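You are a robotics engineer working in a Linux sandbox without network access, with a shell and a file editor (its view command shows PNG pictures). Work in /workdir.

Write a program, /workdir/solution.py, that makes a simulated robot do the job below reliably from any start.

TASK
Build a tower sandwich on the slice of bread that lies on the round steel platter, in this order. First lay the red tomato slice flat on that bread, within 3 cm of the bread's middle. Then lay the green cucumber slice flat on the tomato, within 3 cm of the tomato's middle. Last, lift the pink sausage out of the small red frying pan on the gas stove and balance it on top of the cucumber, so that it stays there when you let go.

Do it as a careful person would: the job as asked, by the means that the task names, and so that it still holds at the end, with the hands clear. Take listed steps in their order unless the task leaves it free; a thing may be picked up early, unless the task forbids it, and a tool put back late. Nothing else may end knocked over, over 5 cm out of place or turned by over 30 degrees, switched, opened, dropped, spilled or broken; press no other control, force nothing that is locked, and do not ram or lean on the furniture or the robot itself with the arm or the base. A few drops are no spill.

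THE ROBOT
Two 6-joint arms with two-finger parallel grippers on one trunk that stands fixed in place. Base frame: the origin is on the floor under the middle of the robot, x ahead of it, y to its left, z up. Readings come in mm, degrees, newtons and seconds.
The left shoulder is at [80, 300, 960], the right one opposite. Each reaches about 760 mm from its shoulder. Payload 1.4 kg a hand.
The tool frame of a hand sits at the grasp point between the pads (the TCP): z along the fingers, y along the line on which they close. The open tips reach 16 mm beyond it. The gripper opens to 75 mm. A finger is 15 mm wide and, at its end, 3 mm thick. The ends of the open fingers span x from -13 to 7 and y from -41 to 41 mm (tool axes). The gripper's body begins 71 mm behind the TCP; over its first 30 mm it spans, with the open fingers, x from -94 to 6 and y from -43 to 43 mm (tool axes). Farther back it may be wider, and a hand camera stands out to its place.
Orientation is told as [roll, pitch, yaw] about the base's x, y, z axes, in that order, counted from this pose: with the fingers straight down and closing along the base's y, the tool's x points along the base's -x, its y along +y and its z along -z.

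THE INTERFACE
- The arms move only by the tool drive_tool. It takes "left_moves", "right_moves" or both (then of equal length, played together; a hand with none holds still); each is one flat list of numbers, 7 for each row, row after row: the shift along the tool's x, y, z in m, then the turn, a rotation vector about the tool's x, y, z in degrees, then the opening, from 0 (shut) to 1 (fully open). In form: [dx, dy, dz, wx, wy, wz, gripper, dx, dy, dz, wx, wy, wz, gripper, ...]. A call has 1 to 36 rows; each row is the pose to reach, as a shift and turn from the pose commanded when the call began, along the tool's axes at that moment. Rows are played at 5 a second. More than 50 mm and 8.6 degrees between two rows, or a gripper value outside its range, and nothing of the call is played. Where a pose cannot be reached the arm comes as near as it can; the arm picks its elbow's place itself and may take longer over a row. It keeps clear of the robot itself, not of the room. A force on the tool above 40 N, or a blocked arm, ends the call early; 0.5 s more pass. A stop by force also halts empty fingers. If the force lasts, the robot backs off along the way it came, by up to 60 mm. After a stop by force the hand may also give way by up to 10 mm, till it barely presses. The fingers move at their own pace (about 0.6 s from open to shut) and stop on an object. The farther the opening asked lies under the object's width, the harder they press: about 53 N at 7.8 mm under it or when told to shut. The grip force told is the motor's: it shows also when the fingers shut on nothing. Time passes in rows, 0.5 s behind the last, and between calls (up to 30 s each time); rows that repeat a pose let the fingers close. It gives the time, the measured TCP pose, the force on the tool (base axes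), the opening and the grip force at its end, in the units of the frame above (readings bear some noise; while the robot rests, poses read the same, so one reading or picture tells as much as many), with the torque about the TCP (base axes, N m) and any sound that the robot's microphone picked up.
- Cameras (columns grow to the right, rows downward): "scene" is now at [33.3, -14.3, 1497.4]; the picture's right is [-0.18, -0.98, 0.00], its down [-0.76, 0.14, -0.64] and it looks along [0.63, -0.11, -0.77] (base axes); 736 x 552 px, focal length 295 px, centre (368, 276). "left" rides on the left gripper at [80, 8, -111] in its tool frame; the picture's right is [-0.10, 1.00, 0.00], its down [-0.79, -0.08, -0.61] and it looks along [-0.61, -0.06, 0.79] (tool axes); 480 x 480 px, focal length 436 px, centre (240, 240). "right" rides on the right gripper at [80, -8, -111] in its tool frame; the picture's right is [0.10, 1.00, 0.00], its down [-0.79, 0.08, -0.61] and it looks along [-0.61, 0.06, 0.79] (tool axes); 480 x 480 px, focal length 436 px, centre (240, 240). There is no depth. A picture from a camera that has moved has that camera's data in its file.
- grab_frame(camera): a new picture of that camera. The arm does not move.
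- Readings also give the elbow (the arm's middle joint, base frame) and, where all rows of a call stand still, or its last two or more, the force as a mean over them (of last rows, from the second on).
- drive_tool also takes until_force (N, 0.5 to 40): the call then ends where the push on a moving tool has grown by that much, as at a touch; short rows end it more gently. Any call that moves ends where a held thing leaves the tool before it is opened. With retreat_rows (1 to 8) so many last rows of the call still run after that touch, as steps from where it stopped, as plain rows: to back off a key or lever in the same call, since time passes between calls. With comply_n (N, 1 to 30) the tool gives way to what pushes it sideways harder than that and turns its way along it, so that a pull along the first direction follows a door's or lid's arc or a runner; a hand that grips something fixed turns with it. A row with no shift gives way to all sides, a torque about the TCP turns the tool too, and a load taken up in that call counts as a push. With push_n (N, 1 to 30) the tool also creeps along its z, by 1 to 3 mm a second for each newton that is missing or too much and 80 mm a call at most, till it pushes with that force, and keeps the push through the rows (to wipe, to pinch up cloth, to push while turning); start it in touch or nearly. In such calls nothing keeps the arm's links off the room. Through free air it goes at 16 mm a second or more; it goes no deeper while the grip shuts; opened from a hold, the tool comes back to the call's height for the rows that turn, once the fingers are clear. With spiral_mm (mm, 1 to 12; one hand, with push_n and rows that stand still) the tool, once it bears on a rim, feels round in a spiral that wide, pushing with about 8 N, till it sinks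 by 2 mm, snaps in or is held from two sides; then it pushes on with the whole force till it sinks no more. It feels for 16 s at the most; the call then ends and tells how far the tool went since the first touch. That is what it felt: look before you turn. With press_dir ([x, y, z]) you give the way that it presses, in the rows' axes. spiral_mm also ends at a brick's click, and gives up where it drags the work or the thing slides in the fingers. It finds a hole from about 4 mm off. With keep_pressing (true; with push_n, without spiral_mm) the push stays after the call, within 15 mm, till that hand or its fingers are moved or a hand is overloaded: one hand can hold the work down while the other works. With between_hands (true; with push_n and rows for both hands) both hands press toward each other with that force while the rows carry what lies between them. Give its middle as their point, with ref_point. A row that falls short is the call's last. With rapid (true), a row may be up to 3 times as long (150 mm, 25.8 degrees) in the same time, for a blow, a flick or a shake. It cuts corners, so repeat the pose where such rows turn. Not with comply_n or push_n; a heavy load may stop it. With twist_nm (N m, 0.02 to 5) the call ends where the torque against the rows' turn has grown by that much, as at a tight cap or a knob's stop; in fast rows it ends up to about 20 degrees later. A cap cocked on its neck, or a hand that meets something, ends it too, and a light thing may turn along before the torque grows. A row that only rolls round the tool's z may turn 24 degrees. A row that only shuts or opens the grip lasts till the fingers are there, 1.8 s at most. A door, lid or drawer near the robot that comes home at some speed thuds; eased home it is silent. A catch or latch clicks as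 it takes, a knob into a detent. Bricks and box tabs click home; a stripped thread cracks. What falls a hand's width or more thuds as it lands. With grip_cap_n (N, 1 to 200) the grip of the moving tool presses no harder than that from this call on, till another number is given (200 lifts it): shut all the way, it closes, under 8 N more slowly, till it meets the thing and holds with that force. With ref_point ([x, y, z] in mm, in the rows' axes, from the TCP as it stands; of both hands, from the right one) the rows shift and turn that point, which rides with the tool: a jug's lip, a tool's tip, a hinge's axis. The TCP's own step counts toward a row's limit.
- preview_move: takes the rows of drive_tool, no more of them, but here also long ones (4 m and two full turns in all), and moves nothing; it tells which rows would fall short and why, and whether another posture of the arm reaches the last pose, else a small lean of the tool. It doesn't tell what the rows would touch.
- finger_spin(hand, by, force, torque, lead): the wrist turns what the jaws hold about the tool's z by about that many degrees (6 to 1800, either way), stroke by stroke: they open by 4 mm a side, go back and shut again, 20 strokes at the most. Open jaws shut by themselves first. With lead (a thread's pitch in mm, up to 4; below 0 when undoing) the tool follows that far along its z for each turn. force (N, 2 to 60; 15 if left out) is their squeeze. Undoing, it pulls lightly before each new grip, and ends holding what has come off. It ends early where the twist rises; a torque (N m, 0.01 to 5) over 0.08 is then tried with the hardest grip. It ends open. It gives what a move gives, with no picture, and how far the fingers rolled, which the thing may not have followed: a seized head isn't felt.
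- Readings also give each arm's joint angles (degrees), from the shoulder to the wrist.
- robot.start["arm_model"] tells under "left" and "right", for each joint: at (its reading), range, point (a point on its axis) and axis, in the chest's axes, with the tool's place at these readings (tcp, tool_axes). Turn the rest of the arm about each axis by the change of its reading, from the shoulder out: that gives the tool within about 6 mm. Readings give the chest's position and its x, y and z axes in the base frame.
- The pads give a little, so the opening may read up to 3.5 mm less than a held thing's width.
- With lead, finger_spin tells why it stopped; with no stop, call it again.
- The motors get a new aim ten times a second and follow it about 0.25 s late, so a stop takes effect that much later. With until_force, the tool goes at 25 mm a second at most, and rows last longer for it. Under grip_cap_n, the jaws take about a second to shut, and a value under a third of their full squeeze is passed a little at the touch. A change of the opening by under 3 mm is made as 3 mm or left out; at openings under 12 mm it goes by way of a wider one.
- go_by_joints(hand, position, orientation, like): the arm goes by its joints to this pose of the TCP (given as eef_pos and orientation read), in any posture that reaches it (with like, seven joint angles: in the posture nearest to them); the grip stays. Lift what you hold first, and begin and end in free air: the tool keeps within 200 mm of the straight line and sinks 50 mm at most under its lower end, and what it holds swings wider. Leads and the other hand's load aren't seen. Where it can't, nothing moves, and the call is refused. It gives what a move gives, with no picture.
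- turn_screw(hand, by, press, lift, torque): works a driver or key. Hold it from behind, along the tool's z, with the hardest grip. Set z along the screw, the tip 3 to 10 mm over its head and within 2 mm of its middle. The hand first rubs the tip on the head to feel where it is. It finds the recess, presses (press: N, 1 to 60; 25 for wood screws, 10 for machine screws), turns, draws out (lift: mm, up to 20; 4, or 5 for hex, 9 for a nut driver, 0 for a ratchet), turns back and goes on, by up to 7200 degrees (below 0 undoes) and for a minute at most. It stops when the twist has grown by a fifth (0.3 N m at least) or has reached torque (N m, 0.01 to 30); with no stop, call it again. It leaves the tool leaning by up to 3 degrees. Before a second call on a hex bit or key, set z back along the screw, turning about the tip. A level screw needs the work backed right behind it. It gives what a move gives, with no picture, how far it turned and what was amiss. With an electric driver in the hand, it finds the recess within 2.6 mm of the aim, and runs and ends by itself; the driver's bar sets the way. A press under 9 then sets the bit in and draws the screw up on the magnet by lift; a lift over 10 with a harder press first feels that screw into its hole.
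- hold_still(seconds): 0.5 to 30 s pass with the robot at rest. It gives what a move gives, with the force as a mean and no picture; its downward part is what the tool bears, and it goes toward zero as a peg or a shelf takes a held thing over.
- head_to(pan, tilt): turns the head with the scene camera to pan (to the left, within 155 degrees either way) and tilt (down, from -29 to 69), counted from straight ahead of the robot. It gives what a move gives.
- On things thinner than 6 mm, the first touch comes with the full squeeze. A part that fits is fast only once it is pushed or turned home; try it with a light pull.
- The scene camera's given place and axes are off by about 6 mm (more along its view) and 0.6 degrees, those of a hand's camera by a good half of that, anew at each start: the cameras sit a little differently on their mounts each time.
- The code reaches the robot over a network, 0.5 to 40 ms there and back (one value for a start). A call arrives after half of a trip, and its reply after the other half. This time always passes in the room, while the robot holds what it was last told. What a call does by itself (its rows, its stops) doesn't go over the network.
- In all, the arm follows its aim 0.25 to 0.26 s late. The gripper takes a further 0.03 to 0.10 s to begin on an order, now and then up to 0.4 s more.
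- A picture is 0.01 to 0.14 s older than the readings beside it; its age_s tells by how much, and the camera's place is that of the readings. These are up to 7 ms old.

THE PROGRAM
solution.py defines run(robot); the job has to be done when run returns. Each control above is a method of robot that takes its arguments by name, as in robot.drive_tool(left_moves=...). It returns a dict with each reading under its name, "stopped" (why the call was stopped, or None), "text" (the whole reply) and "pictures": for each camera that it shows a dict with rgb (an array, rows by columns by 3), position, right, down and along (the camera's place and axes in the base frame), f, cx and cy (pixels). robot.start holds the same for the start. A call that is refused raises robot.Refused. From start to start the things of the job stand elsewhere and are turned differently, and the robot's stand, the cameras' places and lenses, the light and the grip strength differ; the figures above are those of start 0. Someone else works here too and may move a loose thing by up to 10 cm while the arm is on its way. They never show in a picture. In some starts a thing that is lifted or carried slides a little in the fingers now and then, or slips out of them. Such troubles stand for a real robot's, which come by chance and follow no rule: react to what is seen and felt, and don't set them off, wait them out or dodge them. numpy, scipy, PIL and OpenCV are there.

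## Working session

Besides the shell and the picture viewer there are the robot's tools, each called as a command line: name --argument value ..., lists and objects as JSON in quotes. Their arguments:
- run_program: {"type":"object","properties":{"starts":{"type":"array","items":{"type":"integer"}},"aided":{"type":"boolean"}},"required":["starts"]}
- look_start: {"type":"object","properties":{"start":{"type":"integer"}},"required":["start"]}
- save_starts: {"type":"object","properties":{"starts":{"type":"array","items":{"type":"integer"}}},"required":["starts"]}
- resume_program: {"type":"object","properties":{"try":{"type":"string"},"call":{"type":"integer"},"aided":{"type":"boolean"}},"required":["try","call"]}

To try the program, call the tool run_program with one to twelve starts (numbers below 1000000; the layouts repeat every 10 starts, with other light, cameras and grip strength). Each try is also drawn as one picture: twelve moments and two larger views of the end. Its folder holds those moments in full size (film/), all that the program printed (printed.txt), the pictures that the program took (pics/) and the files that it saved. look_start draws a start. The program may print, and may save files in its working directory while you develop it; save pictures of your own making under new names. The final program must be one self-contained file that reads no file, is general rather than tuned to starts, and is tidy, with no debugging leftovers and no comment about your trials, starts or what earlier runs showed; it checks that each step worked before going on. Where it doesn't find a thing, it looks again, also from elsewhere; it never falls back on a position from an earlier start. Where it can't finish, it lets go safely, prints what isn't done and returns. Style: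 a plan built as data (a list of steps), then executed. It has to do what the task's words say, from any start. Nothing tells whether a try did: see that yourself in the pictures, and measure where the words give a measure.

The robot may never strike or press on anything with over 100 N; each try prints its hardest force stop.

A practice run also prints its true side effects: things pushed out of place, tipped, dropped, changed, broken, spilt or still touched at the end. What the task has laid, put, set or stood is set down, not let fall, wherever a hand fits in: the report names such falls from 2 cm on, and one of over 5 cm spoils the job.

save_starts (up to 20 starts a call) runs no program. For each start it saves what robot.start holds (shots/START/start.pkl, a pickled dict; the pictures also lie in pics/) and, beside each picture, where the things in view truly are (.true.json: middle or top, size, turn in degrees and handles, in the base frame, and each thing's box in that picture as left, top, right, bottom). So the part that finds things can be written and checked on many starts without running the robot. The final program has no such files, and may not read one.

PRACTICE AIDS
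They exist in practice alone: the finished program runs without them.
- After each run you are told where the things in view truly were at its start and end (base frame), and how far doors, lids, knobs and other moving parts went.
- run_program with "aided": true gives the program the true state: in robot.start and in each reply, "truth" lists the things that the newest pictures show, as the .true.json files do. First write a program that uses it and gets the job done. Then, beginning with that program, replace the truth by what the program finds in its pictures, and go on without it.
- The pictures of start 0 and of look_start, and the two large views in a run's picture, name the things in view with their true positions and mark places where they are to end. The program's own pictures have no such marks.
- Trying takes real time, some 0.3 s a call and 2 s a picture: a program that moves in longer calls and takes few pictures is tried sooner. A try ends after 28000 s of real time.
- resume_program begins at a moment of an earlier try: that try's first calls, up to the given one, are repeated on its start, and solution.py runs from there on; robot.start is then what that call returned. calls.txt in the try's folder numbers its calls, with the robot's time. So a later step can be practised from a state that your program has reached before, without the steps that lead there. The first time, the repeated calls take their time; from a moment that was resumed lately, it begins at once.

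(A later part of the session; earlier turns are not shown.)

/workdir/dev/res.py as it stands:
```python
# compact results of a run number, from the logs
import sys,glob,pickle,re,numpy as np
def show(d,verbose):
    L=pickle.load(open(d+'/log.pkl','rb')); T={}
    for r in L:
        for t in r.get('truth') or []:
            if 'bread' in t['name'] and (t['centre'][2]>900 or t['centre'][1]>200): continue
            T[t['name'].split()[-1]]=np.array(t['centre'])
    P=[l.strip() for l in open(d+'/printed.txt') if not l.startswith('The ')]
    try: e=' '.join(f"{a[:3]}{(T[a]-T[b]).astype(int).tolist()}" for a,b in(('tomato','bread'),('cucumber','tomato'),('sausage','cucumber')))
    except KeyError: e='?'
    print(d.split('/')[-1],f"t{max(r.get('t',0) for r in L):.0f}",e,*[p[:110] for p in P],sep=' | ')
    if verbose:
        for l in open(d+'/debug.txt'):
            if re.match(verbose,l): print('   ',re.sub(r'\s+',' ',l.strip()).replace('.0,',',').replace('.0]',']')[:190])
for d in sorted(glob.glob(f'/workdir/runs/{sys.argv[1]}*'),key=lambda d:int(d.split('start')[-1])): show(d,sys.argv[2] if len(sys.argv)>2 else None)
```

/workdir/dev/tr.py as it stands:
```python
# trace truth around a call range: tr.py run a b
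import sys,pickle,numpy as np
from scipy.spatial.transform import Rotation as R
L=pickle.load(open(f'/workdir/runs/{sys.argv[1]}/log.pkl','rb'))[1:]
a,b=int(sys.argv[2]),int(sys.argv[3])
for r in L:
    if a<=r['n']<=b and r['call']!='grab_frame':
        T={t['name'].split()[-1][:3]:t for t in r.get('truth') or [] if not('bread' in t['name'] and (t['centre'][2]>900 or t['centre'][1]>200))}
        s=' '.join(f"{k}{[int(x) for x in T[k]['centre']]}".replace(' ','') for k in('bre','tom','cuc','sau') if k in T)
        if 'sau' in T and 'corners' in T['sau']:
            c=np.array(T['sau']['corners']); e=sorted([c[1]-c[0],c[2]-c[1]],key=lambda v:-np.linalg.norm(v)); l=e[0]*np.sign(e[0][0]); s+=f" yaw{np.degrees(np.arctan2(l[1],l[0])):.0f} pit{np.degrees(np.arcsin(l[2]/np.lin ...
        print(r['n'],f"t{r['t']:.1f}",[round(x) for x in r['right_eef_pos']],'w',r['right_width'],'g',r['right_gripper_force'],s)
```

run_program --starts '[0,1,3,4,5,6,8,9]' --aided true

```text
start 0: the program ran to its end; ended at 228 s after 179 calls; force stops 0; side effects: none; picture: runs/020_start0/film.png
truly, at the start (base frame, mm): slice of tomato middle [410.0, -439.0, 804.0], turned 165.0 degrees; slice of bread middle [468.0, -27.0, 824.0]; slice of cucumber middle [420.0, -220.0, 817.0], turned 180.0 degrees; chopping board middle [463.0, -88.0, 807.0], turned 180.0 degrees; steel platter middle [468.0, -25.0, 825.0], turned 180.0 degrees; right press dial middle [611.0, -115.0, 864.0], turned to 0.0 degrees (shut 0.0, open 240.0); left press dial middle [611.0, 150.0, 864.0], turned to 0.0 degrees (shut 0.0, open 240.0); drip tray middle [629.0, 46.0, 915.0], turned 180.0 degrees
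truly, at the end (base frame, mm): slice of tomato middle [471.0, -22.0, 834.0], turned -140.0 degrees; slice of bread middle [467.0, -25.0, 824.0]; slice of cucumber middle [471.0, -22.0, 841.0], turned -137.0 degrees; sausage middle [477.0, -21.0, 854.0]; steel platter middle [468.0, -25.0, 825.0], turned 180.0 degrees; left press dial middle [611.0, 150.0, 864.0], turned to 0.0 degrees (shut 0.0, open 240.0); drip tray middle [629.0, 46.0, 915.0], turned 180.0 degrees; chopping board middle [463.0, -88.0, 807.0], turned 180.0 degrees; right press dial middle [611.0, -115.0, 864.0], turned to 0.0 degrees (shut 0.0, open 240.0); slice of bread middle [719.0, 113.0, 979.0]; slice of bread middle [719.0, 113.0, 966.0]; slice of bread middle [719.0, 114.0, 991.0]; slice of bread middle [718.0, 113.0, 1004.0]; jug lid middle [452.0, -680.0, 980.0], turned 180.0 degrees; drink jug middle [452.0, -680.0, 883.0], turned 180.0 degrees; left press lid middle [817.0, 166.0, 1051.0], turned to 17.5 degrees (shut 0.0, open 42.0)
truly, parts that move: right press dial turns from 0 (shut) to 240 (open) degrees: 0 at the start, 0 to 0 on the way, 0 at the end; left press dial turns from 0 (shut) to 240 (open) degrees: 0 at the start, 0 to 0 on the way, 0 at the end; cartridge lever slides from 0 (shut) to 30 (open) mm: 30 at the start, 30 to 30 on the way, 30 at the end; stove knob turns from 0 (shut) to 150 (open) degrees: 0 at the start, 0 to 0 on the way, 0 at the end; left press lid turns from 0 (shut) to 42 (open) degrees: 17.5 at the start, 17.5 to 17.5 on the way, 17.5 at the end; right press lid turns from 0 (shut) to 42 (open) degrees: 20.5 at the start, 20.5 to 20.5 on the way, 20.5 at the end; cartridge cover turns from 0 (shut) to 92 (open) degrees: -0 at the start, -0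 to -0 on the way, -0 at the end
The tomato slice lies on the bread.
The cucumber slice lies on the tomato slice.
The sausage lies on the cucumber slice.

start 1: the program ran to its end; ended at 197 s after 147 calls; force stops 0; side effects: none; picture: runs/020_start1/film.png
truly, at the start (base frame, mm): slice of tomato middle [452.0, -552.0, 804.0], turned 112.0 degrees; slice of bread middle [468.0, -27.0, 824.0]; slice of cucumber middle [420.0, -220.0, 817.0], turned 180.0 degrees; sausage middle [738.0, -348.0, 903.0]; chopping board middle [463.0, -88.0, 807.0], turned 180.0 degrees; steel platter middle [468.0, -25.0, 825.0], turned 180.0 degrees; left press dial middle [611.0, 150.0, 864.0], turned to 0.0 degrees (shut 0.0, open 240.0); right press dial middle [611.0, -115.0, 864.0], turned to 0.0 degrees (shut 0.0, open 240.0); drip tray middle [629.0, 46.0, 915.0], turned 180.0 degrees; red frying pan middle [651.0, -320.0, 920.0], turned 174.0 degrees
truly, at the end (base frame, mm): slice of tomato middle [468.0, -26.0, 834.0], turned -132.0 degrees; slice of bread middle [468.0, -27.0, 824.0]; slice of cucumber middle [468.0, -25.0, 841.0], turned -159.0 degrees; sausage middle [468.0, -24.0, 855.0]; steel platter middle [468.0, -25.0, 825.0], turned 180.0 degrees; left press dial middle [611.0, 150.0, 864.0], turned to 0.0 degrees (shut 0.0, open 240.0); drip tray middle [629.0, 46.0, 915.0], turned 180.0 degrees; chopping board middle [463.0, -88.0, 807.0], turned 180.0 degrees; slice of bread middle [719.0, 113.0, 966.0]; slice of bread middle [719.0, 113.0, 979.0]; slice of bread middle [719.0, 114.0, 991.0]; slice of bread middle [718.0, 113.0, 1004.0]; right press dial middle [611.0, -115.0, 864.0], turned to 0.0 degrees (shut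 0.0, open 240.0); left press lid middle [817.0, 166.0, 1051.0], turned to 17.5 degrees (shut 0.0, open 42.0); jug lid middle [452.0, -680.0, 980.0], turned 180.0 degrees; drink jug middle [452.0, -680.0, 883.0], turned 180.0 degrees
truly, parts that move: left press dial turns from 0 (shut) to 240 (open) degrees: 0 at the start, 0 to 0 on the way, 0 at the end; right press dial turns from 0 (shut) to 240 (open) degrees: 0 at the start, 0 to 0 on the way, 0 at the end; left press lid turns from 0 (shut) to 42 (open) degrees: 17.5 at the start, 17.5 to 17.5 on the way, 17.5 at the end; cartridge lever slides from 0 (shut) to 30 (open) mm: 30 at the start, 30 to 30 on the way, 30 at the end; stove knob turns from 0 (shut) to 150 (open) degrees: 0 at the start, 0 to 0 on the way, 0 at the end; griddle dial turns from 0 (shut) to 240 (open) degrees: 0 at the start, 0 to 0 on the way, 0 at the end; right press lid turns from 0 (shut) to 42 (open) degrees: 20.5 at the start, 20.5 to 20.5 on the way, 20.5 at the end; cartridge cover turns from 0 (shut) to 92 (open) degrees: -0 at the start, -0 to -0 on the way, -0 at the end
The tomato slice lies on the bread.
The cucumber slice lies on the tomato slice.
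The sausage lies on the cucumber slice.

start 3: the program ran to its end; ended at 192 s after 149 calls; force stops 0; side effects: none; picture: runs/020_start3/film.png
truly, at the start (base frame, mm): slice of tomato middle [360.0, -377.0, 804.0], turned 162.0 degrees; slice of bread middle [368.0, -27.0, 824.0]; slice of cucumber middle [320.0, -220.0, 817.0], turned 180.0 degrees; sausage middle [638.0, -348.0, 903.0]; chopping board middle [363.0, -88.0, 807.0], turned 180.0 degrees; right press dial middle [511.0, -115.0, 864.0], turned to 0.0 degrees (shut 0.0, open 240.0); left press dial middle [511.0, 150.0, 864.0], turned to 0.0 degrees (shut 0.0, open 240.0); steel platter middle [368.0, -25.0, 825.0], turned 180.0 degrees; red frying pan middle [551.0, -320.0, 920.0], turned 174.0 degrees; drip tray middle [529.0, 46.0, 915.0], turned 180.0 degrees; slice of bread middle [618.0, 113.0, 1004.0]; slice of bread middle [619.0, 114.0, 991.0]; slice of bread middle [619.0, 113.0, 979.0]; slice of bread middle [619.0, 113.0, 966.0]; cartridge lever middle [505.0, -507.0, 828.0], slid to 30.0 (shut 0.0, open 30.0); slice of bread middle [562.0, 537.0, 810.0]
truly, at the end (base frame, mm): slice of tomato middle [375.0, -23.0, 834.0], turned -142.0 degrees; slice of bread middle [368.0, -27.0, 824.0]; slice of cucumber middle [369.0, -28.0, 841.0], turned -145.0 degrees; sausage middle [379.0, -29.0, 854.0]; steel platter middle [368.0, -25.0, 825.0], turned 180.0 degrees; left press dial middle [511.0, 150.0, 864.0], turned to 0.0 degrees (shut 0.0, open 240.0); drip tray middle [529.0, 46.0, 915.0], turned 180.0 degrees; chopping board middle [363.0, -88.0, 807.0], turned 180.0 degrees; jug lid middle [352.0, -680.0, 980.0], turned 180.0 degrees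; slice of bread middle [619.0, 113.0, 966.0]; slice of bread middle [619.0, 113.0, 979.0]; right press dial middle [511.0, -115.0, 864.0], turned to 0.0 degrees (shut 0.0, open 240.0); slice of bread middle [619.0, 114.0, 991.0]; slice of bread middle [618.0, 113.0, 1004.0]; drink jug middle [352.0, -680.0, 883.0], turned 180.0 degrees; left press lid middle [717.0, 166.0, 1051.0], turned to 17.5 degrees (shut 0.0, open 42.0)
truly, parts that move: right press dial turns from 0 (shut) to 240 (open) degrees: 0 at the start, 0 to 0 on the way, 0 at the end; left press dial turns from 0 (shut) to 240 (open) degrees: 0 at the start, 0 to 0 on the way, 0 at the end; cartridge lever slides from 0 (shut) to 30 (open) mm: 30 at the start, 30 to 30 on the way, 30 at the end; stove knob turns from 0 (shut) to 150 (open) degrees: 0 at the start, 0 to 0 on the way, 0 at the end; right counter drawer slides from 0 (shut) to 380 (open) mm: 0 at the start, 0 to 0 on the way, 0 at the end; left press lid turns from 0 (shut) to 42 (open) degrees: 17.5 at the start, 17.5 to 17.5 on the way, 17.5 at the end; right press lid turns from 0 (shut) to 42 (open) degrees: 20.5 at the start, 20.5 to 20.5 on the way, 20.5 at the end; cartridge cover turns from 0 (shut) to 92 (open) degrees: -0 at the start, -0 to -0 on the way, -0 at the end
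The tomato slice lies on the bread.
The cucumber slice lies on the tomato slice.
The sausage lies on the cucumber slice.

start 4: the program ran to its end; ended at 490 s after 309 calls; force stops 0; side effects: none; picture: runs/020_start4/film.png
truly, at the start (base frame, mm): slice of tomato middle [491.0, -456.0, 804.0], turned -46.0 degrees; slice of bread middle [468.0, 23.0, 824.0]; slice of cucumber middle [420.0, -170.0, 817.0], turned 180.0 degrees; steel platter middle [468.0, 25.0, 825.0], turned 180.0 degrees; chopping board middle [463.0, -38.0, 807.0], turned 180.0 degrees; right press dial middle [611.0, -65.0, 864.0], turned to 0.0 degrees (shut 0.0, open 240.0); drip tray middle [629.0, 96.0, 915.0], turned 180.0 degrees; red frying pan middle [651.0, -270.0, 920.0], turned 174.0 degrees
truly, at the end (base frame, mm): slice of tomato middle [467.0, 24.0, 835.0], turned 13.0 degrees; slice of bread middle [468.0, 23.0, 824.0]; slice of cucumber middle [464.0, 23.0, 842.0], turned -163.0 degrees; sausage middle [734.0, -300.0, 903.0]; steel platter middle [468.0, 25.0, 825.0], turned 180.0 degrees; left press dial middle [611.0, 200.0, 864.0], turned to 0.0 degrees (shut 0.0, open 240.0); drip tray middle [629.0, 96.0, 915.0], turned 180.0 degrees; chopping board middle [463.0, -38.0, 807.0], turned 180.0 degrees; slice of bread middle [719.0, 163.0, 979.0]; slice of bread middle [720.0, 163.0, 966.0]; slice of bread middle [719.0, 164.0, 991.0]; slice of bread middle [718.0, 163.0, 1004.0]; right press dial middle [611.0, -65.0, 864.0], turned to 0.0 degrees (shut 0.0, open 240.0); jug lid middle [452.0, -630.0, 980.0], turned 180.0 degrees; drink jug middle [452.0, -630.0, 883.0], turned 180.0 degrees; left press lid middle [817.0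, 216.0, 1051.0], turned to 17.5 degrees (shut 0.0, open 42.0)
truly, parts that move: right press dial turns from 0 (shut) to 240 (open) degrees: 0 at the start, 0 to 0 on the way, 0 at the end; left press dial turns from 0 (shut) to 240 (open) degrees: 0 at the start, 0 to 0 on the way, 0 at the end; left press lid turns from 0 (shut) to 42 (open) degrees: 17.5 at the start, 17.5 to 17.5 on the way, 17.5 at the end; cartridge lever slides from 0 (shut) to 30 (open) mm: 30 at the start, 30 to 30 on the way, 30 at the end; stove knob turns from 0 (shut) to 150 (open) degrees: 0 at the start, 0 to 0 on the way, 0 at the end; cartridge cover turns from 0 (shut) to 92 (open) degrees: -0 at the start, -0 to -0 on the way, -0 at the end; griddle dial turns from 0 (shut) to 240 (open) degrees: 0 at the start, 0 to 0 on the way, 0 at the end; right press lid turns from 0 (shut) to 42 (open) degrees: 20.5 at the start, 20.5 to 20.5 on the way, 20.5 at the end
Trouble with the tomato slice: stopped in row 7 (right hand): the held thing left the tool.
Trouble with the tomato slice: stopped in row 6 (right hand): the held thing left the tool.
The tomato slice lies on the bread.
The cucumber slice lies on the tomato slice.
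Trouble with the sausage: the hand has no way to take the sausage where it lies.
Trouble with the sausage: the fingers did not close on the sausage.
Trouble with the sausage: the fingers did not close on the sausage.
Trouble with the sausage: the fingers did not close on the sausage.
Trouble with the sausage: the hand has no way to take the sausage where it lies.
Trouble with the sausage: the hand has no way to take the sausage where it lies.
Trouble with the sausage: the hand has no way to take the sausage where it lies.
Trouble with the sausage: the hand has no way to take the sausage where it lies.
Not done: the sausage does not lie on the cucumber slice.

start 5: the program ran to its end; ended at 361 s after 195 calls; force stops 0; side effects: none; picture: runs/020_start5/film.png
truly, at the start (base frame, mm): slice of tomato middle [412.0, -505.0, 804.0], turned -79.0 degrees; slice of bread middle [468.0, -26.0, 824.0]; slice of cucumber middle [420.0, -220.0, 817.0], turned -180.0 degrees; sausage middle [738.0, -348.0, 903.0]; steel platter middle [468.0, -25.0, 825.0], turned -180.0 degrees; jug lid middle [452.0, -680.0, 980.0], turned -180.0 degrees; chopping board middle [463.0, -88.0, 807.0], turned -180.0 degrees; drink jug middle [452.0, -680.0, 883.0], turned -180.0 degrees; drip tray middle [628.0, 46.0, 915.0], turned -180.0 degrees; left press dial middle [611.0, 150.0, 864.0], turned to 0.0 degrees (shut 0.0, open 240.0); right press dial middle [611.0, -115.0, 864.0], turned to 0.0 degrees (shut 0.0, open 240.0); stove knob middle [604.0, -575.0, 846.0], turned to 0.0 degrees (shut 0.0, open 150.0); cartridge lever middle [605.0, -506.0, 828.0], slid to 30.0 (shut 0.0, open 30.0)
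truly, at the end (base frame, mm): slice of tomato middle [471.0, -25.0, 835.0], turned 10.0 degrees; slice of bread middle [468.0, -26.0, 824.0]; slice of cucumber middle [472.0, -25.0, 842.0], turned -159.0 degrees; sausage middle [738.0, -348.0, 903.0]; steel platter middle [468.0, -25.0, 825.0], turned -180.0 degrees; left press dial middle [611.0, 150.0, 864.0], turned to 0.0 degrees (shut 0.0, open 240.0); drip tray middle [628.0, 46.0, 915.0], turned -180.0 degrees; chopping board middle [463.0, -88.0, 807.0], turned -180.0 degrees; slice of bread middle [719.0, 114.0, 966.0]; slice of bread middle [719.0, 113.0, 979.0]; slice of bread middle [719.0, 114.0, 991.0]; slice of bread middle [717.0, 114.0, 1004.0]; right press dial middle [611.0, -115.0, 864.0], turned to 0.0 degrees (shut 0.0, open 240.0); jug lid middle [452.0, -680.0, 980.0], turned -180.0 degrees; left press lid middle [817.0, 167.0, 1051.0], turned to 17.5 degrees (shut 0.0, open 42.0); drink jug middle [452.0, -680.0, 883.0], turned -180.0 degrees
truly, parts that move: left press dial turns from 0 (shut) to 240 (open) degrees: 0 at the start, 0 to 0 on the way, 0 at the end; right press dial turns from 0 (shut) to 240 (open) degrees: 0 at the start, 0 to 0 on the way, 0 at the end; stove knob turns from 0 (shut) to 150 (open) degrees: 0 at the start, 0 to 0 on the way, 0 at the end; cartridge lever slides from 0 (shut) to 30 (open) mm: 30 at the start, 30 to 30 on the way, 30 at the end; left press lid turns from 0 (shut) to 42 (open) degrees: 17.5 at the start, 17.5 to 17.5 on the way, 17.5 at the end; right press lid turns from 0 (shut) to 42 (open) degrees: 20.5 at the start, 20.5 to 20.5 on the way, 20.5 at the end; cartridge cover turns from 0 (shut) to 92 (open) degrees: -0 at the start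, -0 to -0 on the way, -0 at the end
The tomato slice lies on the bread.
The cucumber slice lies on the tomato slice.
Trouble with the sausage: the hand has no way to take the sausage where it lies.
Trouble with the sausage: the hand has no way to take the sausage where it lies.
Trouble with the sausage: the hand has no way to take the sausage where it lies.
Trouble with the sausage: the hand has no way to take the sausage where it lies.
Trouble with the sausage: the hand has no way to take the sausage where it lies.
Trouble with the sausage: the hand has no way to take the sausage where it lies.
Trouble with the sausage: the hand has no way to take the sausage where it lies.
Trouble with the sausage: the hand has no way to take the sausage where it lies.
Trouble with the sausage: the hand has no way to take the sausage where it lies.
Trouble with the sausage: the hand has no way to take the sausage where it lies.
Not done: the sausage does not lie on the cucumber slice.

start 6: the program ran to its end; ended at 236 s after 184 calls; force stops 0; side effects: none; picture: runs/020_start6/film.png
truly, at the start (base frame, mm): slice of tomato middle [381.0, -441.0, 804.0], turned -97.0 degrees; slice of bread middle [418.0, 23.0, 824.0]; slice of cucumber middle [370.0, -170.0, 817.0], turned 180.0 degrees; steel platter middle [418.0, 25.0, 825.0], turned 180.0 degrees; chopping board middle [413.0, -38.0, 807.0], turned 180.0 degrees; right press dial middle [561.0, -65.0, 864.0], turned to 0.0 degrees (shut 0.0, open 240.0); drip tray middle [579.0, 96.0, 915.0], turned 180.0 degrees; slice of bread middle [668.0, 163.0, 1004.0]; cartridge lever middle [555.0, -457.0, 828.0], slid to 30.0 (shut 0.0, open 30.0)
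truly, at the end (base frame, mm): slice of tomato middle [418.0, 25.0, 834.0], turned -36.0 degrees; slice of bread middle [418.0, 23.0, 824.0]; slice of cucumber middle [415.0, 26.0, 841.0], turned -160.0 degrees; sausage middle [416.0, 27.0, 855.0]; steel platter middle [418.0, 25.0, 825.0], turned 180.0 degrees; left press dial middle [561.0, 200.0, 864.0], turned to 0.0 degrees (shut 0.0, open 240.0); drip tray middle [579.0, 96.0, 915.0], turned 180.0 degrees; chopping board middle [413.0, -38.0, 807.0], turned 180.0 degrees; right press dial middle [561.0, -65.0, 864.0], turned to 0.0 degrees (shut 0.0, open 240.0); slice of bread middle [669.0, 163.0, 979.0]; slice of bread middle [670.0, 163.0, 966.0]; slice of bread middle [669.0, 164.0, 991.0]; slice of bread middle [668.0, 163.0, 1004.0]; jug lid middle [402.0, -630.0, 980.0], turned 180.0 degrees; drink jug middle [402.0, -630.0, 883.0], turned 180.0 degrees; left press lid middle [767.0, 216.0, 1051.0], turned to 17.5 degrees (shut 0.0, open 42.0)
truly, parts that move: right press dial turns from 0 (shut) to 240 (open) degrees: 0 at the start, 0 to 0 on the way, 0 at the end; cartridge lever slides from 0 (shut) to 30 (open) mm: 30 at the start, 30 to 30 on the way, 30 at the end; left press dial turns from 0 (shut) to 240 (open) degrees: 0 at the start, 0 to 0 on the way, 0 at the end; left press lid turns from 0 (shut) to 42 (open) degrees: 17.5 at the start, 17.5 to 17.5 on the way, 17.5 at the end; stove knob turns from 0 (shut) to 150 (open) degrees: 0 at the start, 0 to 0 on the way, 0 at the end; right press lid turns from 0 (shut) to 42 (open) degrees: 20.5 at the start, 20.5 to 20.5 on the way, 20.5 at the end; cartridge cover turns from 0 (shut) to 92 (open) degrees: -0 at the start, -0 to -0 on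 the way, -0 at the end
Trouble with the tomato slice: stopped in row 7 (right hand): the held thing left the tool.
The tomato slice lies on the bread.
The cucumber slice lies on the tomato slice.
The sausage lies on the cucumber slice.

start 8: the program ran to its end; ended at 201 s after 160 calls; force stops 0; side effects: none; picture: runs/020_start8/film.png
truly, at the start (base frame, mm): slice of tomato middle [224.0, -364.0, 804.0], turned 73.0 degrees; slice of bread middle [318.0, 23.0, 824.0]; slice of cucumber middle [270.0, -170.0, 817.0], turned 180.0 degrees; steel platter middle [318.0, 25.0, 825.0], turned 180.0 degrees; chopping board middle [313.0, -38.0, 807.0], turned 180.0 degrees; drip tray middle [479.0, 96.0, 915.0], turned 180.0 degrees; right press dial middle [461.0, -65.0, 864.0], turned to 0.0 degrees (shut 0.0, open 240.0); left press dial middle [461.0, 200.0, 864.0], turned to 0.0 degrees (shut 0.0, open 240.0); red frying pan middle [501.0, -270.0, 920.0], turned 174.0 degrees; cartridge lever middle [455.0, -457.0, 828.0], slid to 30.0 (shut 0.0, open 30.0); gas stove middle [601.0, -379.0, 844.0], turned 180.0 degrees; right press lid middle [670.0, -28.0, 1058.0], turned to 20.5 degrees (shut 0.0, open 42.0); stove knob middle [454.0, -525.0, 846.0], turned to 0.0 degrees (shut 0.0, open 150.0); left press lid middle [667.0, 216.0, 1051.0], turned to 17.5 degrees (shut 0.0, open 42.0)
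truly, at the end (base frame, mm): slice of tomato middle [317.0, 25.0, 834.0], turned 106.0 degrees; slice of bread middle [318.0, 23.0, 824.0]; slice of cucumber middle [320.0, 30.0, 841.0], turned 174.0 degrees; sausage middle [326.0, 28.0, 854.0]; steel platter middle [318.0, 25.0, 825.0], turned 180.0 degrees; left press dial middle [461.0, 200.0, 864.0], turned to 0.0 degrees (shut 0.0, open 240.0); drip tray middle [479.0, 96.0, 915.0], turned 180.0 degrees; chopping board middle [313.0, -38.0, 807.0], turned 180.0 degrees; jug lid middle [302.0, -630.0, 980.0], turned 180.0 degrees; drink jug middle [302.0, -630.0, 883.0], turned 180.0 degrees; right press dial middle [461.0, -65.0, 864.0], turned to 0.0 degrees (shut 0.0, open 240.0); slice of bread middle [570.0, 163.0, 966.0]; slice of bread middle [569.0, 163.0, 979.0]; slice of bread middle [569.0, 164.0, 991.0]; slice of bread middle [568.0, 163.0, 1004.0]; griddle dial middle [403.0, -745.0, 925.0], turned to 0.0 degrees (shut 0.0, open 240.0)
truly, parts that move: right press dial turns from 0 (shut) to 240 (open) degrees: 0 at the start, 0 to 0 on the way, 0 at the end; left press dial turns from 0 (shut) to 240 (open) degrees: 0 at the start, 0 to 0 on the way, 0 at the end; cartridge lever slides from 0 (shut) to 30 (open) mm: 30 at the start, 30 to 30 on the way, 30 at the end; right press lid turns from 0 (shut) to 42 (open) degrees: 20.5 at the start, 20.5 to 20.5 on the way, 20.5 at the end; stove knob turns from 0 (shut) to 150 (open) degrees: 0 at the start, 0 to 0 on the way, 0 at the end; left press lid turns from 0 (shut) to 42 (open) degrees: 17.5 at the start, 17.5 to 17.5 on the way, 17.5 at the end; right counter drawer slides from 0 (shut) to 380 (open) mm: 0 at the start, 0 to 0 on the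 way, 0 at the end; griddle dial turns from 0 (shut) to 240 (open) degrees: 0 at the start, 0 to 0 on the way, 0 at the end
The tomato slice lies on the bread.
The cucumber slice lies on the tomato slice.
The sausage lies on the cucumber slice.

start 9: the program ran to its end; ended at 546 s after 358 calls; force stops 0; side effects: none; picture: runs/020_start9/film.png
truly, at the start (base frame, mm): slice of tomato middle [343.0, -414.0, 804.0], turned 128.0 degrees; slice of bread middle [368.0, -27.0, 824.0]; slice of cucumber middle [320.0, -220.0, 817.0], turned 180.0 degrees; sausage middle [638.0, -348.0, 903.0]; steel platter middle [368.0, -25.0, 825.0], turned 180.0 degrees; chopping board middle [363.0, -88.0, 807.0], turned 180.0 degrees; drip tray middle [529.0, 46.0, 915.0], turned 180.0 degrees; left press dial middle [511.0, 150.0, 864.0], turned to 0.0 degrees (shut 0.0, open 240.0); right press dial middle [511.0, -115.0, 864.0], turned to 0.0 degrees (shut 0.0, open 240.0); red frying pan middle [551.0, -320.0, 920.0], turned 174.0 degrees; stove knob middle [504.0, -575.0, 846.0], turned to 0.0 degrees (shut 0.0, open 150.0); gas stove middle [651.0, -429.0, 844.0], turned 180.0 degrees; drink jug middle [352.0, -680.0, 883.0], turned 180.0 degrees
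truly, at the end (base frame, mm): slice of tomato middle [364.0, -25.0, 835.0], turned -163.0 degrees; slice of bread middle [368.0, -26.0, 824.0]; slice of cucumber middle [354.0, -32.0, 842.0], turned -162.0 degrees; sausage middle [401.0, -90.0, 831.0]; steel platter middle [368.0, -25.0, 825.0], turned 180.0 degrees; left press dial middle [511.0, 150.0, 864.0], turned to 0.0 degrees (shut 0.0, open 240.0); drip tray middle [529.0, 46.0, 915.0], turned 180.0 degrees; chopping board middle [363.0, -88.0, 807.0], turned 180.0 degrees; slice of bread middle [619.0, 113.0, 966.0]; slice of bread middle [619.0, 113.0, 979.0]; right press dial middle [511.0, -115.0, 864.0], turned to 0.0 degrees (shut 0.0, open 240.0); slice of bread middle [619.0, 114.0, 991.0]; slice of bread middle [618.0, 113.0, 1004.0]; jug lid middle [352.0, -680.0, 980.0], turned 180.0 degrees; drink jug middle [352.0, -680.0, 883.0], turned 180.0 degrees; left press lid middle [717.0, 166.0, 1051.0], turned to 17.5 degrees (shut 0.0, open 42.0)
truly, parts that move: left press dial turns from 0 (shut) to 240 (open) degrees: 0 at the start, 0 to 0 on the way, 0 at the end; right press dial turns from 0 (shut) to 240 (open) degrees: 0 at the start, 0 to 0 on the way, 0 at the end; stove knob turns from 0 (shut) to 150 (open) degrees: 0 at the start, 0 to 0 on the way, 0 at the end; right counter drawer slides from 0 (shut) to 380 (open) mm: 0 at the start, 0 to 0 on the way, 0 at the end; left press lid turns from 0 (shut) to 42 (open) degrees: 17.5 at the start, 17.5 to 17.5 on the way, 17.5 at the end; cartridge lever slides from 0 (shut) to 30 (open) mm: 30 at the start, 30 to 30 on the way, 30 at the end; right press lid turns from 0 (shut) to 42 (open) degrees: 20.5 at the start, 20.5 to 20.5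 on the way, 20.5 at the end; cartridge cover turns from 0 (shut) to 92 (open) degrees: -0 at the start, -0 to -0 on the way, -0 at the end
The tomato slice lies on the bread.
The cucumber slice lies on the tomato slice.
Trouble with the sausage: the sausage is not in its place on the cucumber slice.
Trouble with the sausage: the fingers did not close on the sausage.
Trouble with the sausage: the fingers did not close on the sausage.
Trouble with the sausage: the fingers did not close on the sausage.
Trouble with the sausage: the fingers did not close on the sausage.
Trouble with the sausage: the fingers did not close on the sausage.
Trouble with the sausage: the fingers did not close on the sausage.
Trouble with the sausage: the fingers did not close on the sausage.
Trouble with the sausage: the fingers did not close on the sausage.
Trouble with the sausage: the fingers did not close on the sausage.
Not done: the sausage does not lie on the cucumber slice.
```

```bash
cd /workdir/dev; python3 res.py 020 'GAUGE sau' | sed 's/| Trouble.*//' | cut -c1-100; python3 res.py 020_start9 'GRIP|DOWN|PINCH|sight sau|INSPECT sau|PAN' | sed -n '16,42p' | cut -c1-170
```

```text
020_start0 | t228 | tom[4, 3, 10] cuc[0, 0, 7] sau[6, 1, 13]
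    GAUGE sau side gap28 m0.8/0.9 this [7.4 3.9 0.1] all [-1.2 0.9 -5.6]
    GAUGE sau side gap23 m0.8/0.6 this [6.5 2.5 2.4] all [-0.9 -3.1 -3.4]
    GAUGE sau above gap23 m0.6/0.8 this [ 40.4 7.5 -19. ] all [ 2. 0.4 -3.8]
    GAUGE sau side gap13 m0.6/0.6 this [ 3.2 3.7 -0.6] all [ 1.8 1.9 -4.8]
020_start1 | t197 | tom[0, 1, 10] cuc[0, 1, 7] sau[0, 1, 14]
    GAUGE sau side gap35 m1.0/0.9 this [ 2.8 -7.2 -2.1] all [ 4.3 -0.3 1.4]
    GAUGE sau above gap35 m0.8/0.9 this [ 7. 1.4 -4.3] all [ 3.6 -0.1 -0.6]
    GAUGE sau side gap14 m1.0/0.9 this [ 1.5 -5.2 -1.4] all [2.5 0.5 0.2]
    GAUGE sau above gap14 m0.8/0.9 this [ 3.4 1.4 -5. ] all [ 2. -0.2 -1.4]
020_start3 | t192 | tom[7, 4, 10] cuc[-6, -5, 7] sau[10, -1, 13]
    GAUGE sau side gap28 m1.0/1.0 this [ -2. -18.2 -7. ] all [ -0.9 -14.3 -5.3]
    GAUGE sau above gap28 m0.5/1.0 this [10.9 -0.3 1.8] all [ 4.1 -0.2 1.7]
    GAUGE sau side gap16 m1.0/1.0 this [ -2.5 -16.6 -6.5] all [3.5 1.5 1.9]
    GAUGE sau above gap16 m0.9/1.0 this [10.8 -1.6 -1.7] all [ 3.3 -1.6 1.4]
020_start4 | t490 | tom[-1, 1, 11] cuc[-3, -1, 7] sau[270, -323, 61] 
020_start5 | t361 | tom[3, 1, 11] cuc[1, 0, 7] sau[266, -323, 61] 
020_start6 | t236 | tom[0, 2, 10] cuc[-3, 1, 7] sau[1, 1, 14] 
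    GAUGE sau side gap27 m1.0/0.7 this [ -4.5 -15.4 -6.9] all [ -3.1 -11.8 -5.2]
    GAUGE sau above gap27 m1.0/1.0 this [12.7 3.4 -1.5] all [2.1 1.3 0.9]
    GAUGE sau side gap16 m1.0/0.7 this [ -4.4 -16.3 -6.8] all [2.2 0.2 1.3]
    GAUGE sau above gap16 m0.6/1.0 this [11.2 2. -4. ] all [ 1.6 -0.1 0.2]
020_start8 | t201 | tom[-1, 2, 10] cuc[3, 5, 7] sau[6, -2, 13]
    GAUGE sau side gap22 m1.0/0.7 this [-15.4 -22.8 -9.9] all [-16.7 -25. -11.5]
    GAUGE sau above gap22 m0.8/0.9 this [10.3 -0.7 4.3] all [4.3 0.4 5.4]
    GAUGE sau side gap20 m1.0/0.7 this [-15.6 -23.4 -9.8] all [ 4.3 -0.3 5.3]
    GAUGE sau above gap20 m0.8/0.9 this [11.9 -2.1 -0.5] all [ 2.9 -1.4 4. ]
020_start9 | t546 | tom[-4, 1, 11] cuc[-10, -7, 7] sau[47, -58, -11] 
    GAUGE sau side gap28 m0.9/0.9 this [ -2.4 -10. -3.5] all [ -3.1 -11.7 -4.5]
    GAUGE sau above gap28 m0.7/0.9 this [10.8 -4.1 -5.3] all [ 1.2 -4.4 -0.6]
    GAUGE sau side gap14 m0.9/0.9 this [-1.2 -8.4 -2.9] all [ 1.9 -3.1 -0.1]
    GAUGE sau above gap14 m0.9/1.0 this [14.2 -2.6 -4.3] all [ 2.8 -3.1 0.8]
    GRIP [ 629.1 -343.8 915.6 -39.7 30. 8. ]
    PAN [-8. 20. 27.5]
    sight sausage [ 634.4 -342. 904.6] y139 m1.00 err[-3.6 6. 1.6]
    GRIP [ 626. -336.9 915.8 -40.6 30. 8. ]
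    DOWN [ 626.3 -336.4 911.8 -40.7 30.4 7.3] off [ 0.3 0.5 -4. ] press 1.0 tip 891.4 {'sau': [638, -348, 903]}
    PINCH sau True 13.0 3.0 moved [3. 2. 1.]
    DOWN [348. -36.2 883.4 44.3 31.2 7.3] off [ 0.2 -0.3 -0.3] press 0.0 tip 865.4 {'tom': [364, -25, 835], 'bre': [368, -27, 824], 'cuc': [361, -26, 842], 'sau': [365, -
    DOWN [347.9 -35.6 874. 44.3 31.1 7.4] off [-0.2 -0.1 -0.7] press 0.0 tip 856.0 {'tom': [364, -25, 835], 'bre': [368, -27, 824], 'cuc': [361, -26, 842], 'sau': [365, -
    sight sausage [369.4 -92.7 847.9] y16 m0.97 err[-32.6 -2.7 15.9]
    INSPECT sausage False {'tom': [364, -25, 835], 'bre': [368, -27, 824], 'cuc': [354, -32, 842], 'sau': [402, -90, 832]}
    sight sausage [384.2 -89.2 844.6] y15 m0.97 err[-17.8 0.8 12.6]
    GRIP [378. -88.9 854.5 10.4 0. -8. ]
    sight sausage [384.6 -84.5 843.7] y10 m0.94 err[-17.4 5.5 11.7]
    GRIP [378.5 -84.2 853.6 10.3 0. -8. ]
    DOWN [377.9 -83.5 855.3 10.1 0.3 -7.9] off [-0.5 0.5 -0.3] press 0.0 tip 835.8 {'tom': [364, -25, 835], 'bre': [368, -27, 824], 'cuc': [354, -32, 842], 'sau': [402, -
    PINCH sau False 1.0 0.1 moved [0. 0. 0.]
    sight sausage [383.9 -88.6 844.5] y15 m0.97 err[-18.1 1.4 12.5]
    GRIP [377.8 -90.3 851.4 15.4 3. 0. ]
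    sight sausage [386.2 -87.5 845. ] y13 m0.94 err[-15.8 2.5 13. ]
    GRIP [380.1 -88.9 851.9 12.8 3. 0. ]
    DOWN [380.1 -89.2 854.1 12.4 3.2 0.2] off [ 0. -0.3 0.2] press 0.0 tip 837.6 {'tom': [364, -25, 835], 'bre': [368, -27, 824], 'cuc': [354, -32, 842], 'sau': [402, -90
    PINCH sau False 0.5 1.2 moved [-1. 1. -1.]
    sight sausage [382.9 -88.9 844.7] y14 m0.97 err[-18.1 1.1 13.7]
    GRIP [376.7 -89.1 854.5 14.4 0. -8. ]
    sight sausage [375.1 -89. 850.2] y15 m0.78 err[-25.9 1. 19.2]
    GRIP [374.7 -87.7 860.1 15.3 0. -8. ]
    DOWN [373.7 -86.9 862.5 14.9 0.2 -7.7] off [-1. 0.5 0.4] press 0.0 tip 843.2 {'tom': [364, -25, 835], 'bre': [368, -26, 824], 'cuc': [354, -32, 842], 'sau': [401, -90
```

```bash
cd /workdir/dev; for s in 0 1 4 5; do echo == $s; grep -v "^  #" ../runs/020_start$s/debug.txt | sed -n '/INSPECT cucumber slice True/,$p' | grep "GRIP\|DOWN\|PINCH\|sight sau\|PAN\|TROUBLE\|!!" | sed 's/  */ /g' | cut -c1-140 | head -$([ $s = 4 ] && echo 22 || ([ $s = 5 ] && echo 4 || echo 8)); done
```

```text
== 0
PAN [-12. 20. 27.5]
sight sausage [ 734.3 -343.1 897.7] y140 m1.00 err[-3.7 4.9 -5.3]
GRIP [ 725.8 -338.8 906.7 -34.9 54. 8. ]
PAN [-12. 20. 27.5]
sight sausage [ 735.5 -344.6 897.3] y139 m1.00 err[-2.5 3.4 -5.7]
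GRIP [ 722.3 -336.6 906.2 -35.8 54. 8. ]
DOWN [ 722.4 -338.3 907.1 -36. 56.5 9.3] off [ 0.1 -1.7 0.9] press 1.0 tip 888.4 {'sau': [738.0, -348.0, 903.0]}
PINCH sau True 11.5 4.5 moved [-1. -3. 1.]
== 1
PAN [-8. 20. 27.5]
sight sausage [ 728.2 -353.3 895. ] y139 m1.00 err[-9.8 -5.3 -8. ]
GRIP [ 720.6 -347.7 900.5 -36.3 54. 0. ]
PAN [-8. 20. 27.5]
sight sausage [ 732.5 -352.5 894.8] y137 m1.00 err[-5.5 -4.5 -8.2]
GRIP [ 724.3 -347.7 903.7 -37.8 54. 8. ]
DOWN [ 726.9 -350.3 907.7 -38.2 55.9 9.2] off [ 2.6 -2.6 4. ] press 1.0 tip 889.0 {'sau': [738.0, -348.0, 903.0]}
PINCH sau True 11.7 4.4 moved [-7. -9. 1.]
== 4
PAN [-4. 20. 27.5]
sight sausage [ 750.2 -294.8 912.8] y138 m1.00 err[12.2 3.2 9.8]
grip TROUBLE the hand has no way to take the sausage where it lies
PAN [-8. 24. 27.5]
sight sausage [ 750.3 -294.2 912.6] y138 m1.00 err[12.3 3.8 9.6]
GRIP [ 741. -288.5 920.6 -37.3 60. 8. ]
PAN [-8. 24. 27.5]
sight sausage [ 745.7 -296.4 917. ] y140 m1.00 err[ 7.7 1.6 14. ]
GRIP [ 736.3 -290.9 921.5 -30.5 60. 0. ]
DOWN [ 735.6 -291.2 929.8 -31.1 61. 0.3] off [-0.7 -0.3 8.3] press 1.0 tip 915.8 {'sau': [738.0, -298.0, 903.0]}
PINCH sau False 0.0 46.1 moved [2. 2. 0.]
PAN [-4. 20. 27.5]
sight sausage [ 748.2 -295.5 912.7] y138 m1.00 err[11.2 3.5 9.7]
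GRIP [ 729.5 -285.1 921.6 -32.3 54. 8. ]
PAN [-4. 24. 27.5]
sight sausage [ 744. -293. 916.3] y139 m1.00 err[ 7. 6. 13.3]
GRIP [ 730.1 -286.2 925.3 -30.8 54. 8. ]
#222 !! None ['right hand out of reach, approached as far as the arm can: row 2 (row 2: the arm is stretched; short by 7.0 mm and 0.0 degree
#228 !! None ['right hand out of reach, approached as far as the arm can: row 1 (row 1: the arm is stretched; short by 12.0 mm and 0.0 degre
DOWN [ 727.9 -288.3 943.2 -31.2 54.4 8. ] off [-2.2 -2.1 17.9] press 1.0 tip 924.8 {'sau': [737.0, -299.0, 903.0]}
PINCH sau False 0.4 0.1 moved [0. 0. 0.]
PAN [-4. 28. 27.5]
== 5
PAN [-8. 20. 27.5]
sight sausage [ 767.4 -352.2 916.7] y133 m1.00 err[29.4 -4.2 13.7]
grip TROUBLE the hand has no way to take the sausage where it lies
PAN [-8. 20. 27.5]
```

```bash
cd /workdir/dev; grep -n -B16 "DOWN \[ 735.6" ../runs/020_start4/debug.txt | sed 's/  */ /g' | cut -c1-120; python3 - <<'E'
import pickle
L=pickle.load(open('/workdir/runs/020_start4/log.pkl','rb'))[1:]
for r in L:
    if r['n'] in (221,222,227,228): print(r['n'],r['right_joint angles'],r['right_eef_pos'])
E
grep -n "PINCH sau\|INSPECT sausage" -A0 ../runs/020_start9/debug.txt | head -2; grep -B8 "INSPECT sausage" ../runs/020_start9/debug.txt | head -3 | cut -c1-50
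cat > ../solution.py <<'E'
def run(robot):
    robot.grab_frame(camera='right')
    robot.head_to(pan=-25,tilt=40)
    robot.grab_frame(camera='scene')
E
```

```text
290-#193 pic right
291-PAN [-8. 24. 27.5]
292-sight sausage [ 745.7 -296.4 917. ] y140 m1.00 err[ 7.7 1.6 14. ]
293-GRIP [ 736.3 -290.9 921.5 -30.5 60. 0. ]
294-PATH 12 zmax 1063.0
295- #194 t270 at [ 715.3 -278.8 968.1 -30.1 59.5 0. ] lag [ 0. -0.3 -0.4] w 47.0 F [6.3, 1.0, 3.3] 0.0
296- #195 t271 at [ 738.1 -286. 947.1 -30.7 61.6 1. ] lag [1.8 4.6 9.1] w 47.0 F [-10.9, -0.2, -0.7] 0.1
297- #196 t272 at [ 733.5 -290.9 921. -31. 59.4 -1. ] lag [ -1.7 2.6 -14. ] w 47.0 F [11.6, 2.0, 0.5] 0.0
298- #197 t272 at [ 734.5 -290.9 921.7 -31.1 59.8 -0.7] lag [ -1.3 2.6 -10.3] w 47.0 F [9.1, 1.5, -0.5] 0.1
299- #198 t273 at [ 735.1 -290.8 918. -31.1 59.8 -0.7] lag [ -1. 2.7 -11. ] w 47.0 F [9.1, 1.7, 0.7] 0.1
300- #199 t274 at [ 735.3 -291.5 917.5 -31.1 59.9 -0.6] lag [-1.1 2.1 -8.5] w 47.0 F [1.0, 0.6, -0.4] 0.1
301- #200 t275 at [ 737.2 -291.4 917.7 -31.1 60.5 -0.1] lag [ 0.6 2. -5.3] w 47.0 F [14.3, 3.8, 0.3] 0.1
302- #201 t275 at [ 738. -291.1 916.7 -31. 60.8 0.1] lag [ 1.6 2.2 -3.3] w 47.0 F [-2.0, -0.3, -0.1] 0.1
303- #202 t276 at [ 738.5 -290.8 917. -31.1 61.2 0.4] lag [2.4 2.5 0. ] w 47.0 F [12.1, 1.8, 1.3] 0.0
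304- #203 t277 at [ 740.1 -290.7 916.2 -31.1 61.6 0.8] lag [4.5 2.6 2.2] w 47.0 F [9.4, 1.5, 1.8] 0.1
305- #204 t278 at [ 735.6 -291.2 929.8 -31.1 61. 0.3] lag [-0. 2.1 2.5] w 47.0 F [-11.4, -2.2, -1.1] 0.1
306:DOWN [ 735.6 -291.2 929.8 -31.1 61. 0.3] off [-0.7 -0.3 8.3] press 1.0 tip 915.8 {'sau': [738.0, -298.0, 903.0]}
221 [6.4, 56.5, 0.0, 35.8, 37.4, 114.5, 29.2] [704.8, -277.6, 977.2]
222 [5.7, 70.9, 0.0, 15.7, 43.8, 114.6, 29.2] [725.6, -284.0, 939.5]
227 [5.4, 70.2, 0.0, 17.3, 39.9, 114.6, 28.9] [734.6, -286.3, 946.9]
228 [5.3, 69.4, 0.0, 18.5, 41.5, 114.6, 28.8] [727.9, -288.3, 943.2]
188:PINCH sau True 13.0 3.0 moved [3. 2. 1.]
--
VIEW [324.5 -49.4 885.1  43.8  25.    0. ]
PATH 6 zmax 919.0
  #150 t190 at [325.8 -47.5 888.9  44.3  25.8   0.
```

```bash
cd /workdir/dev; python3 tr.py 020_start9 136 152 | sed 's/bre[^ ]* //' | tail -10; python3 tr.py 020_start3 138 149 | sed 's/bre[^ ]* //' | tail -9 | head -7;  python3 tr.py 020_start8 148 160 | sed 's/bre[^ ]* //' | tail -9 | head -7; python3 tr.py 020_start0 168 179 | sed 's/bre[^ ]* //' | tail -9 | head -7
```

```text
142 t180.1 [349, -36, 880] w 9.0 g 5.4 tom[364,-25,835] cuc[361,-26,842] sau[365,-27,867] yaw42 pit-6 roll-14
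143 t180.8 [349, -35, 877] w 9.0 g 5.9 tom[364,-25,835] cuc[361,-26,842] sau[365,-26,864] yaw41 pit-5 roll-13
144 t181.6 [348, -35, 876] w 9.0 g 5.0 tom[364,-25,835] cuc[361,-26,842] sau[365,-27,862] yaw42 pit-5 roll-18
145 t182.3 [348, -36, 874] w 9.0 g 5.5 tom[364,-25,835] cuc[361,-26,842] sau[365,-27,860] yaw41 pit-5 roll-18
146 t184.0 [348, -36, 874] w 25.0 g 0.0 tom[364,-26,834] cuc[354,-32,841] sau[365,-31,854] yaw41 pit-6 roll7
147 t185.4 [349, -35, 874] w 37.0 g 0.0 tom[364,-26,834] cuc[354,-32,841] sau[367,-34,854] yaw41 pit-6 roll10
148 t187.5 [341, -51, 916] w 37.0 g 0.0 tom[364,-25,834] cuc[354,-32,841] sau[378,-48,847] yaw36 pit5 roll4
149 t188.4 [341, -51, 919] w 75.0 g 0.0 tom[364,-25,835] cuc[354,-32,842] sau[402,-90,832] yaw15 pit8 roll-7
150 t190.4 [326, -48, 889] w 75.0 g 0.0 tom[364,-25,835] cuc[354,-32,842] sau[402,-90,832] yaw15 pit8 roll-7
152 t191.9 [326, -48, 889] w 75.0 g 0.2 tom[364,-25,835] cuc[354,-32,842] sau[402,-90,832] yaw15 pit8 roll-7
140 t174.5 [360, -33, 877] w 11.3 g 3.7 tom[375,-23,835] cuc[372,-24,842] sau[377,-23,863] yaw40 pit-7 roll-3
141 t175.2 [360, -34, 875] w 11.3 g 3.2 tom[375,-23,835] cuc[372,-24,842] sau[376,-23,862] yaw41 pit-6 roll-4
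142 t177.0 [360, -33, 875] w 25.2 g 0.1 tom[375,-23,834] cuc[369,-28,841] sau[376,-25,855] yaw40 pit-4 roll7
143 t178.3 [359, -34, 874] w 37.1 g 0.0 tom[375,-23,834] cuc[369,-28,841] sau[377,-27,854] yaw40 pit-3 roll3
144 t180.4 [352, -51, 917] w 37.1 g 0.0 tom[375,-23,834] cuc[369,-28,841] sau[379,-29,854] yaw41 pit-3 roll7
145 t181.5 [352, -50, 918] w 75.1 g 0.1 tom[375,-23,834] cuc[369,-28,841] sau[379,-29,854] yaw41 pit-3 roll7
146 t183.9 [343, -48, 904] w 75.1 g 0.1 tom[375,-23,834] cuc[369,-28,841] sau[379,-29,854] yaw41 pit-3 roll7
151 t184.7 [313, 41, 890] w 9.2 g 4.2 tom[317,25,835] cuc[318,27,842] sau[320,30,868] yaw51 pit0 roll-7
152 t185.4 [313, 40, 887] w 9.2 g 4.2 tom[317,25,835] cuc[318,27,842] sau[319,30,865] yaw52 pit1 roll-7
153 t187.1 [313, 40, 885] w 25.2 g 0.0 tom[317,25,834] cuc[320,30,841] sau[322,30,855] yaw52 pit-1 roll-3
154 t188.2 [312, 40, 885] w 37.4 g 0.1 tom[317,25,834] cuc[320,30,841] sau[323,30,854] yaw52 pit-1 roll3
155 t190.3 [311, 26, 926] w 37.4 g 0.0 tom[317,25,834] cuc[320,30,841] sau[325,28,854] yaw52 pit2 roll3
156 t191.2 [311, 25, 926] w 75.1 g 0.0 tom[317,25,834] cuc[320,30,841] sau[326,28,854] yaw52 pit-1 roll7
157 t193.4 [273, -17, 922] w 75.1 g 0.1 tom[317,25,834] cuc[320,30,841] sau[326,28,854] yaw52 pit-2 roll10
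170 t209.4 [469, -44, 865] w 11.3 g 3.7 tom[471,-22,834] cuc[472,-20,841] sau[473,-17,858] yaw78 pit-6 roll3
171 t210.2 [467, -45, 863] w 11.3 g 3.6 tom[471,-22,834] cuc[472,-20,841] sau[471,-17,856] yaw74 pit-4 roll0
172 t211.9 [467, -44, 863] w 25.3 g 0.1 tom[471,-22,834] cuc[471,-22,841] sau[474,-20,855] yaw74 pit-5 roll3
173 t213.2 [466, -45, 861] w 37.2 g 0.0 tom[471,-22,834] cuc[471,-22,841] sau[475,-20,854] yaw74 pit-4 roll7
174 t215.3 [468, -67, 901] w 37.2 g 0.2 tom[471,-22,834] cuc[471,-22,841] sau[476,-20,854] yaw75 pit-5 roll16
175 t216.2 [468, -67, 902] w 75.0 g 0.0 tom[471,-22,834] cuc[471,-22,841] sau[477,-21,854] yaw78 pit-1 roll-7
176 t219.4 [460, -60, 897] w 75.0 g 0.0 tom[471,-22,834] cuc[471,-22,841] sau[477,-21,854] yaw78 pit-1 roll-7
```

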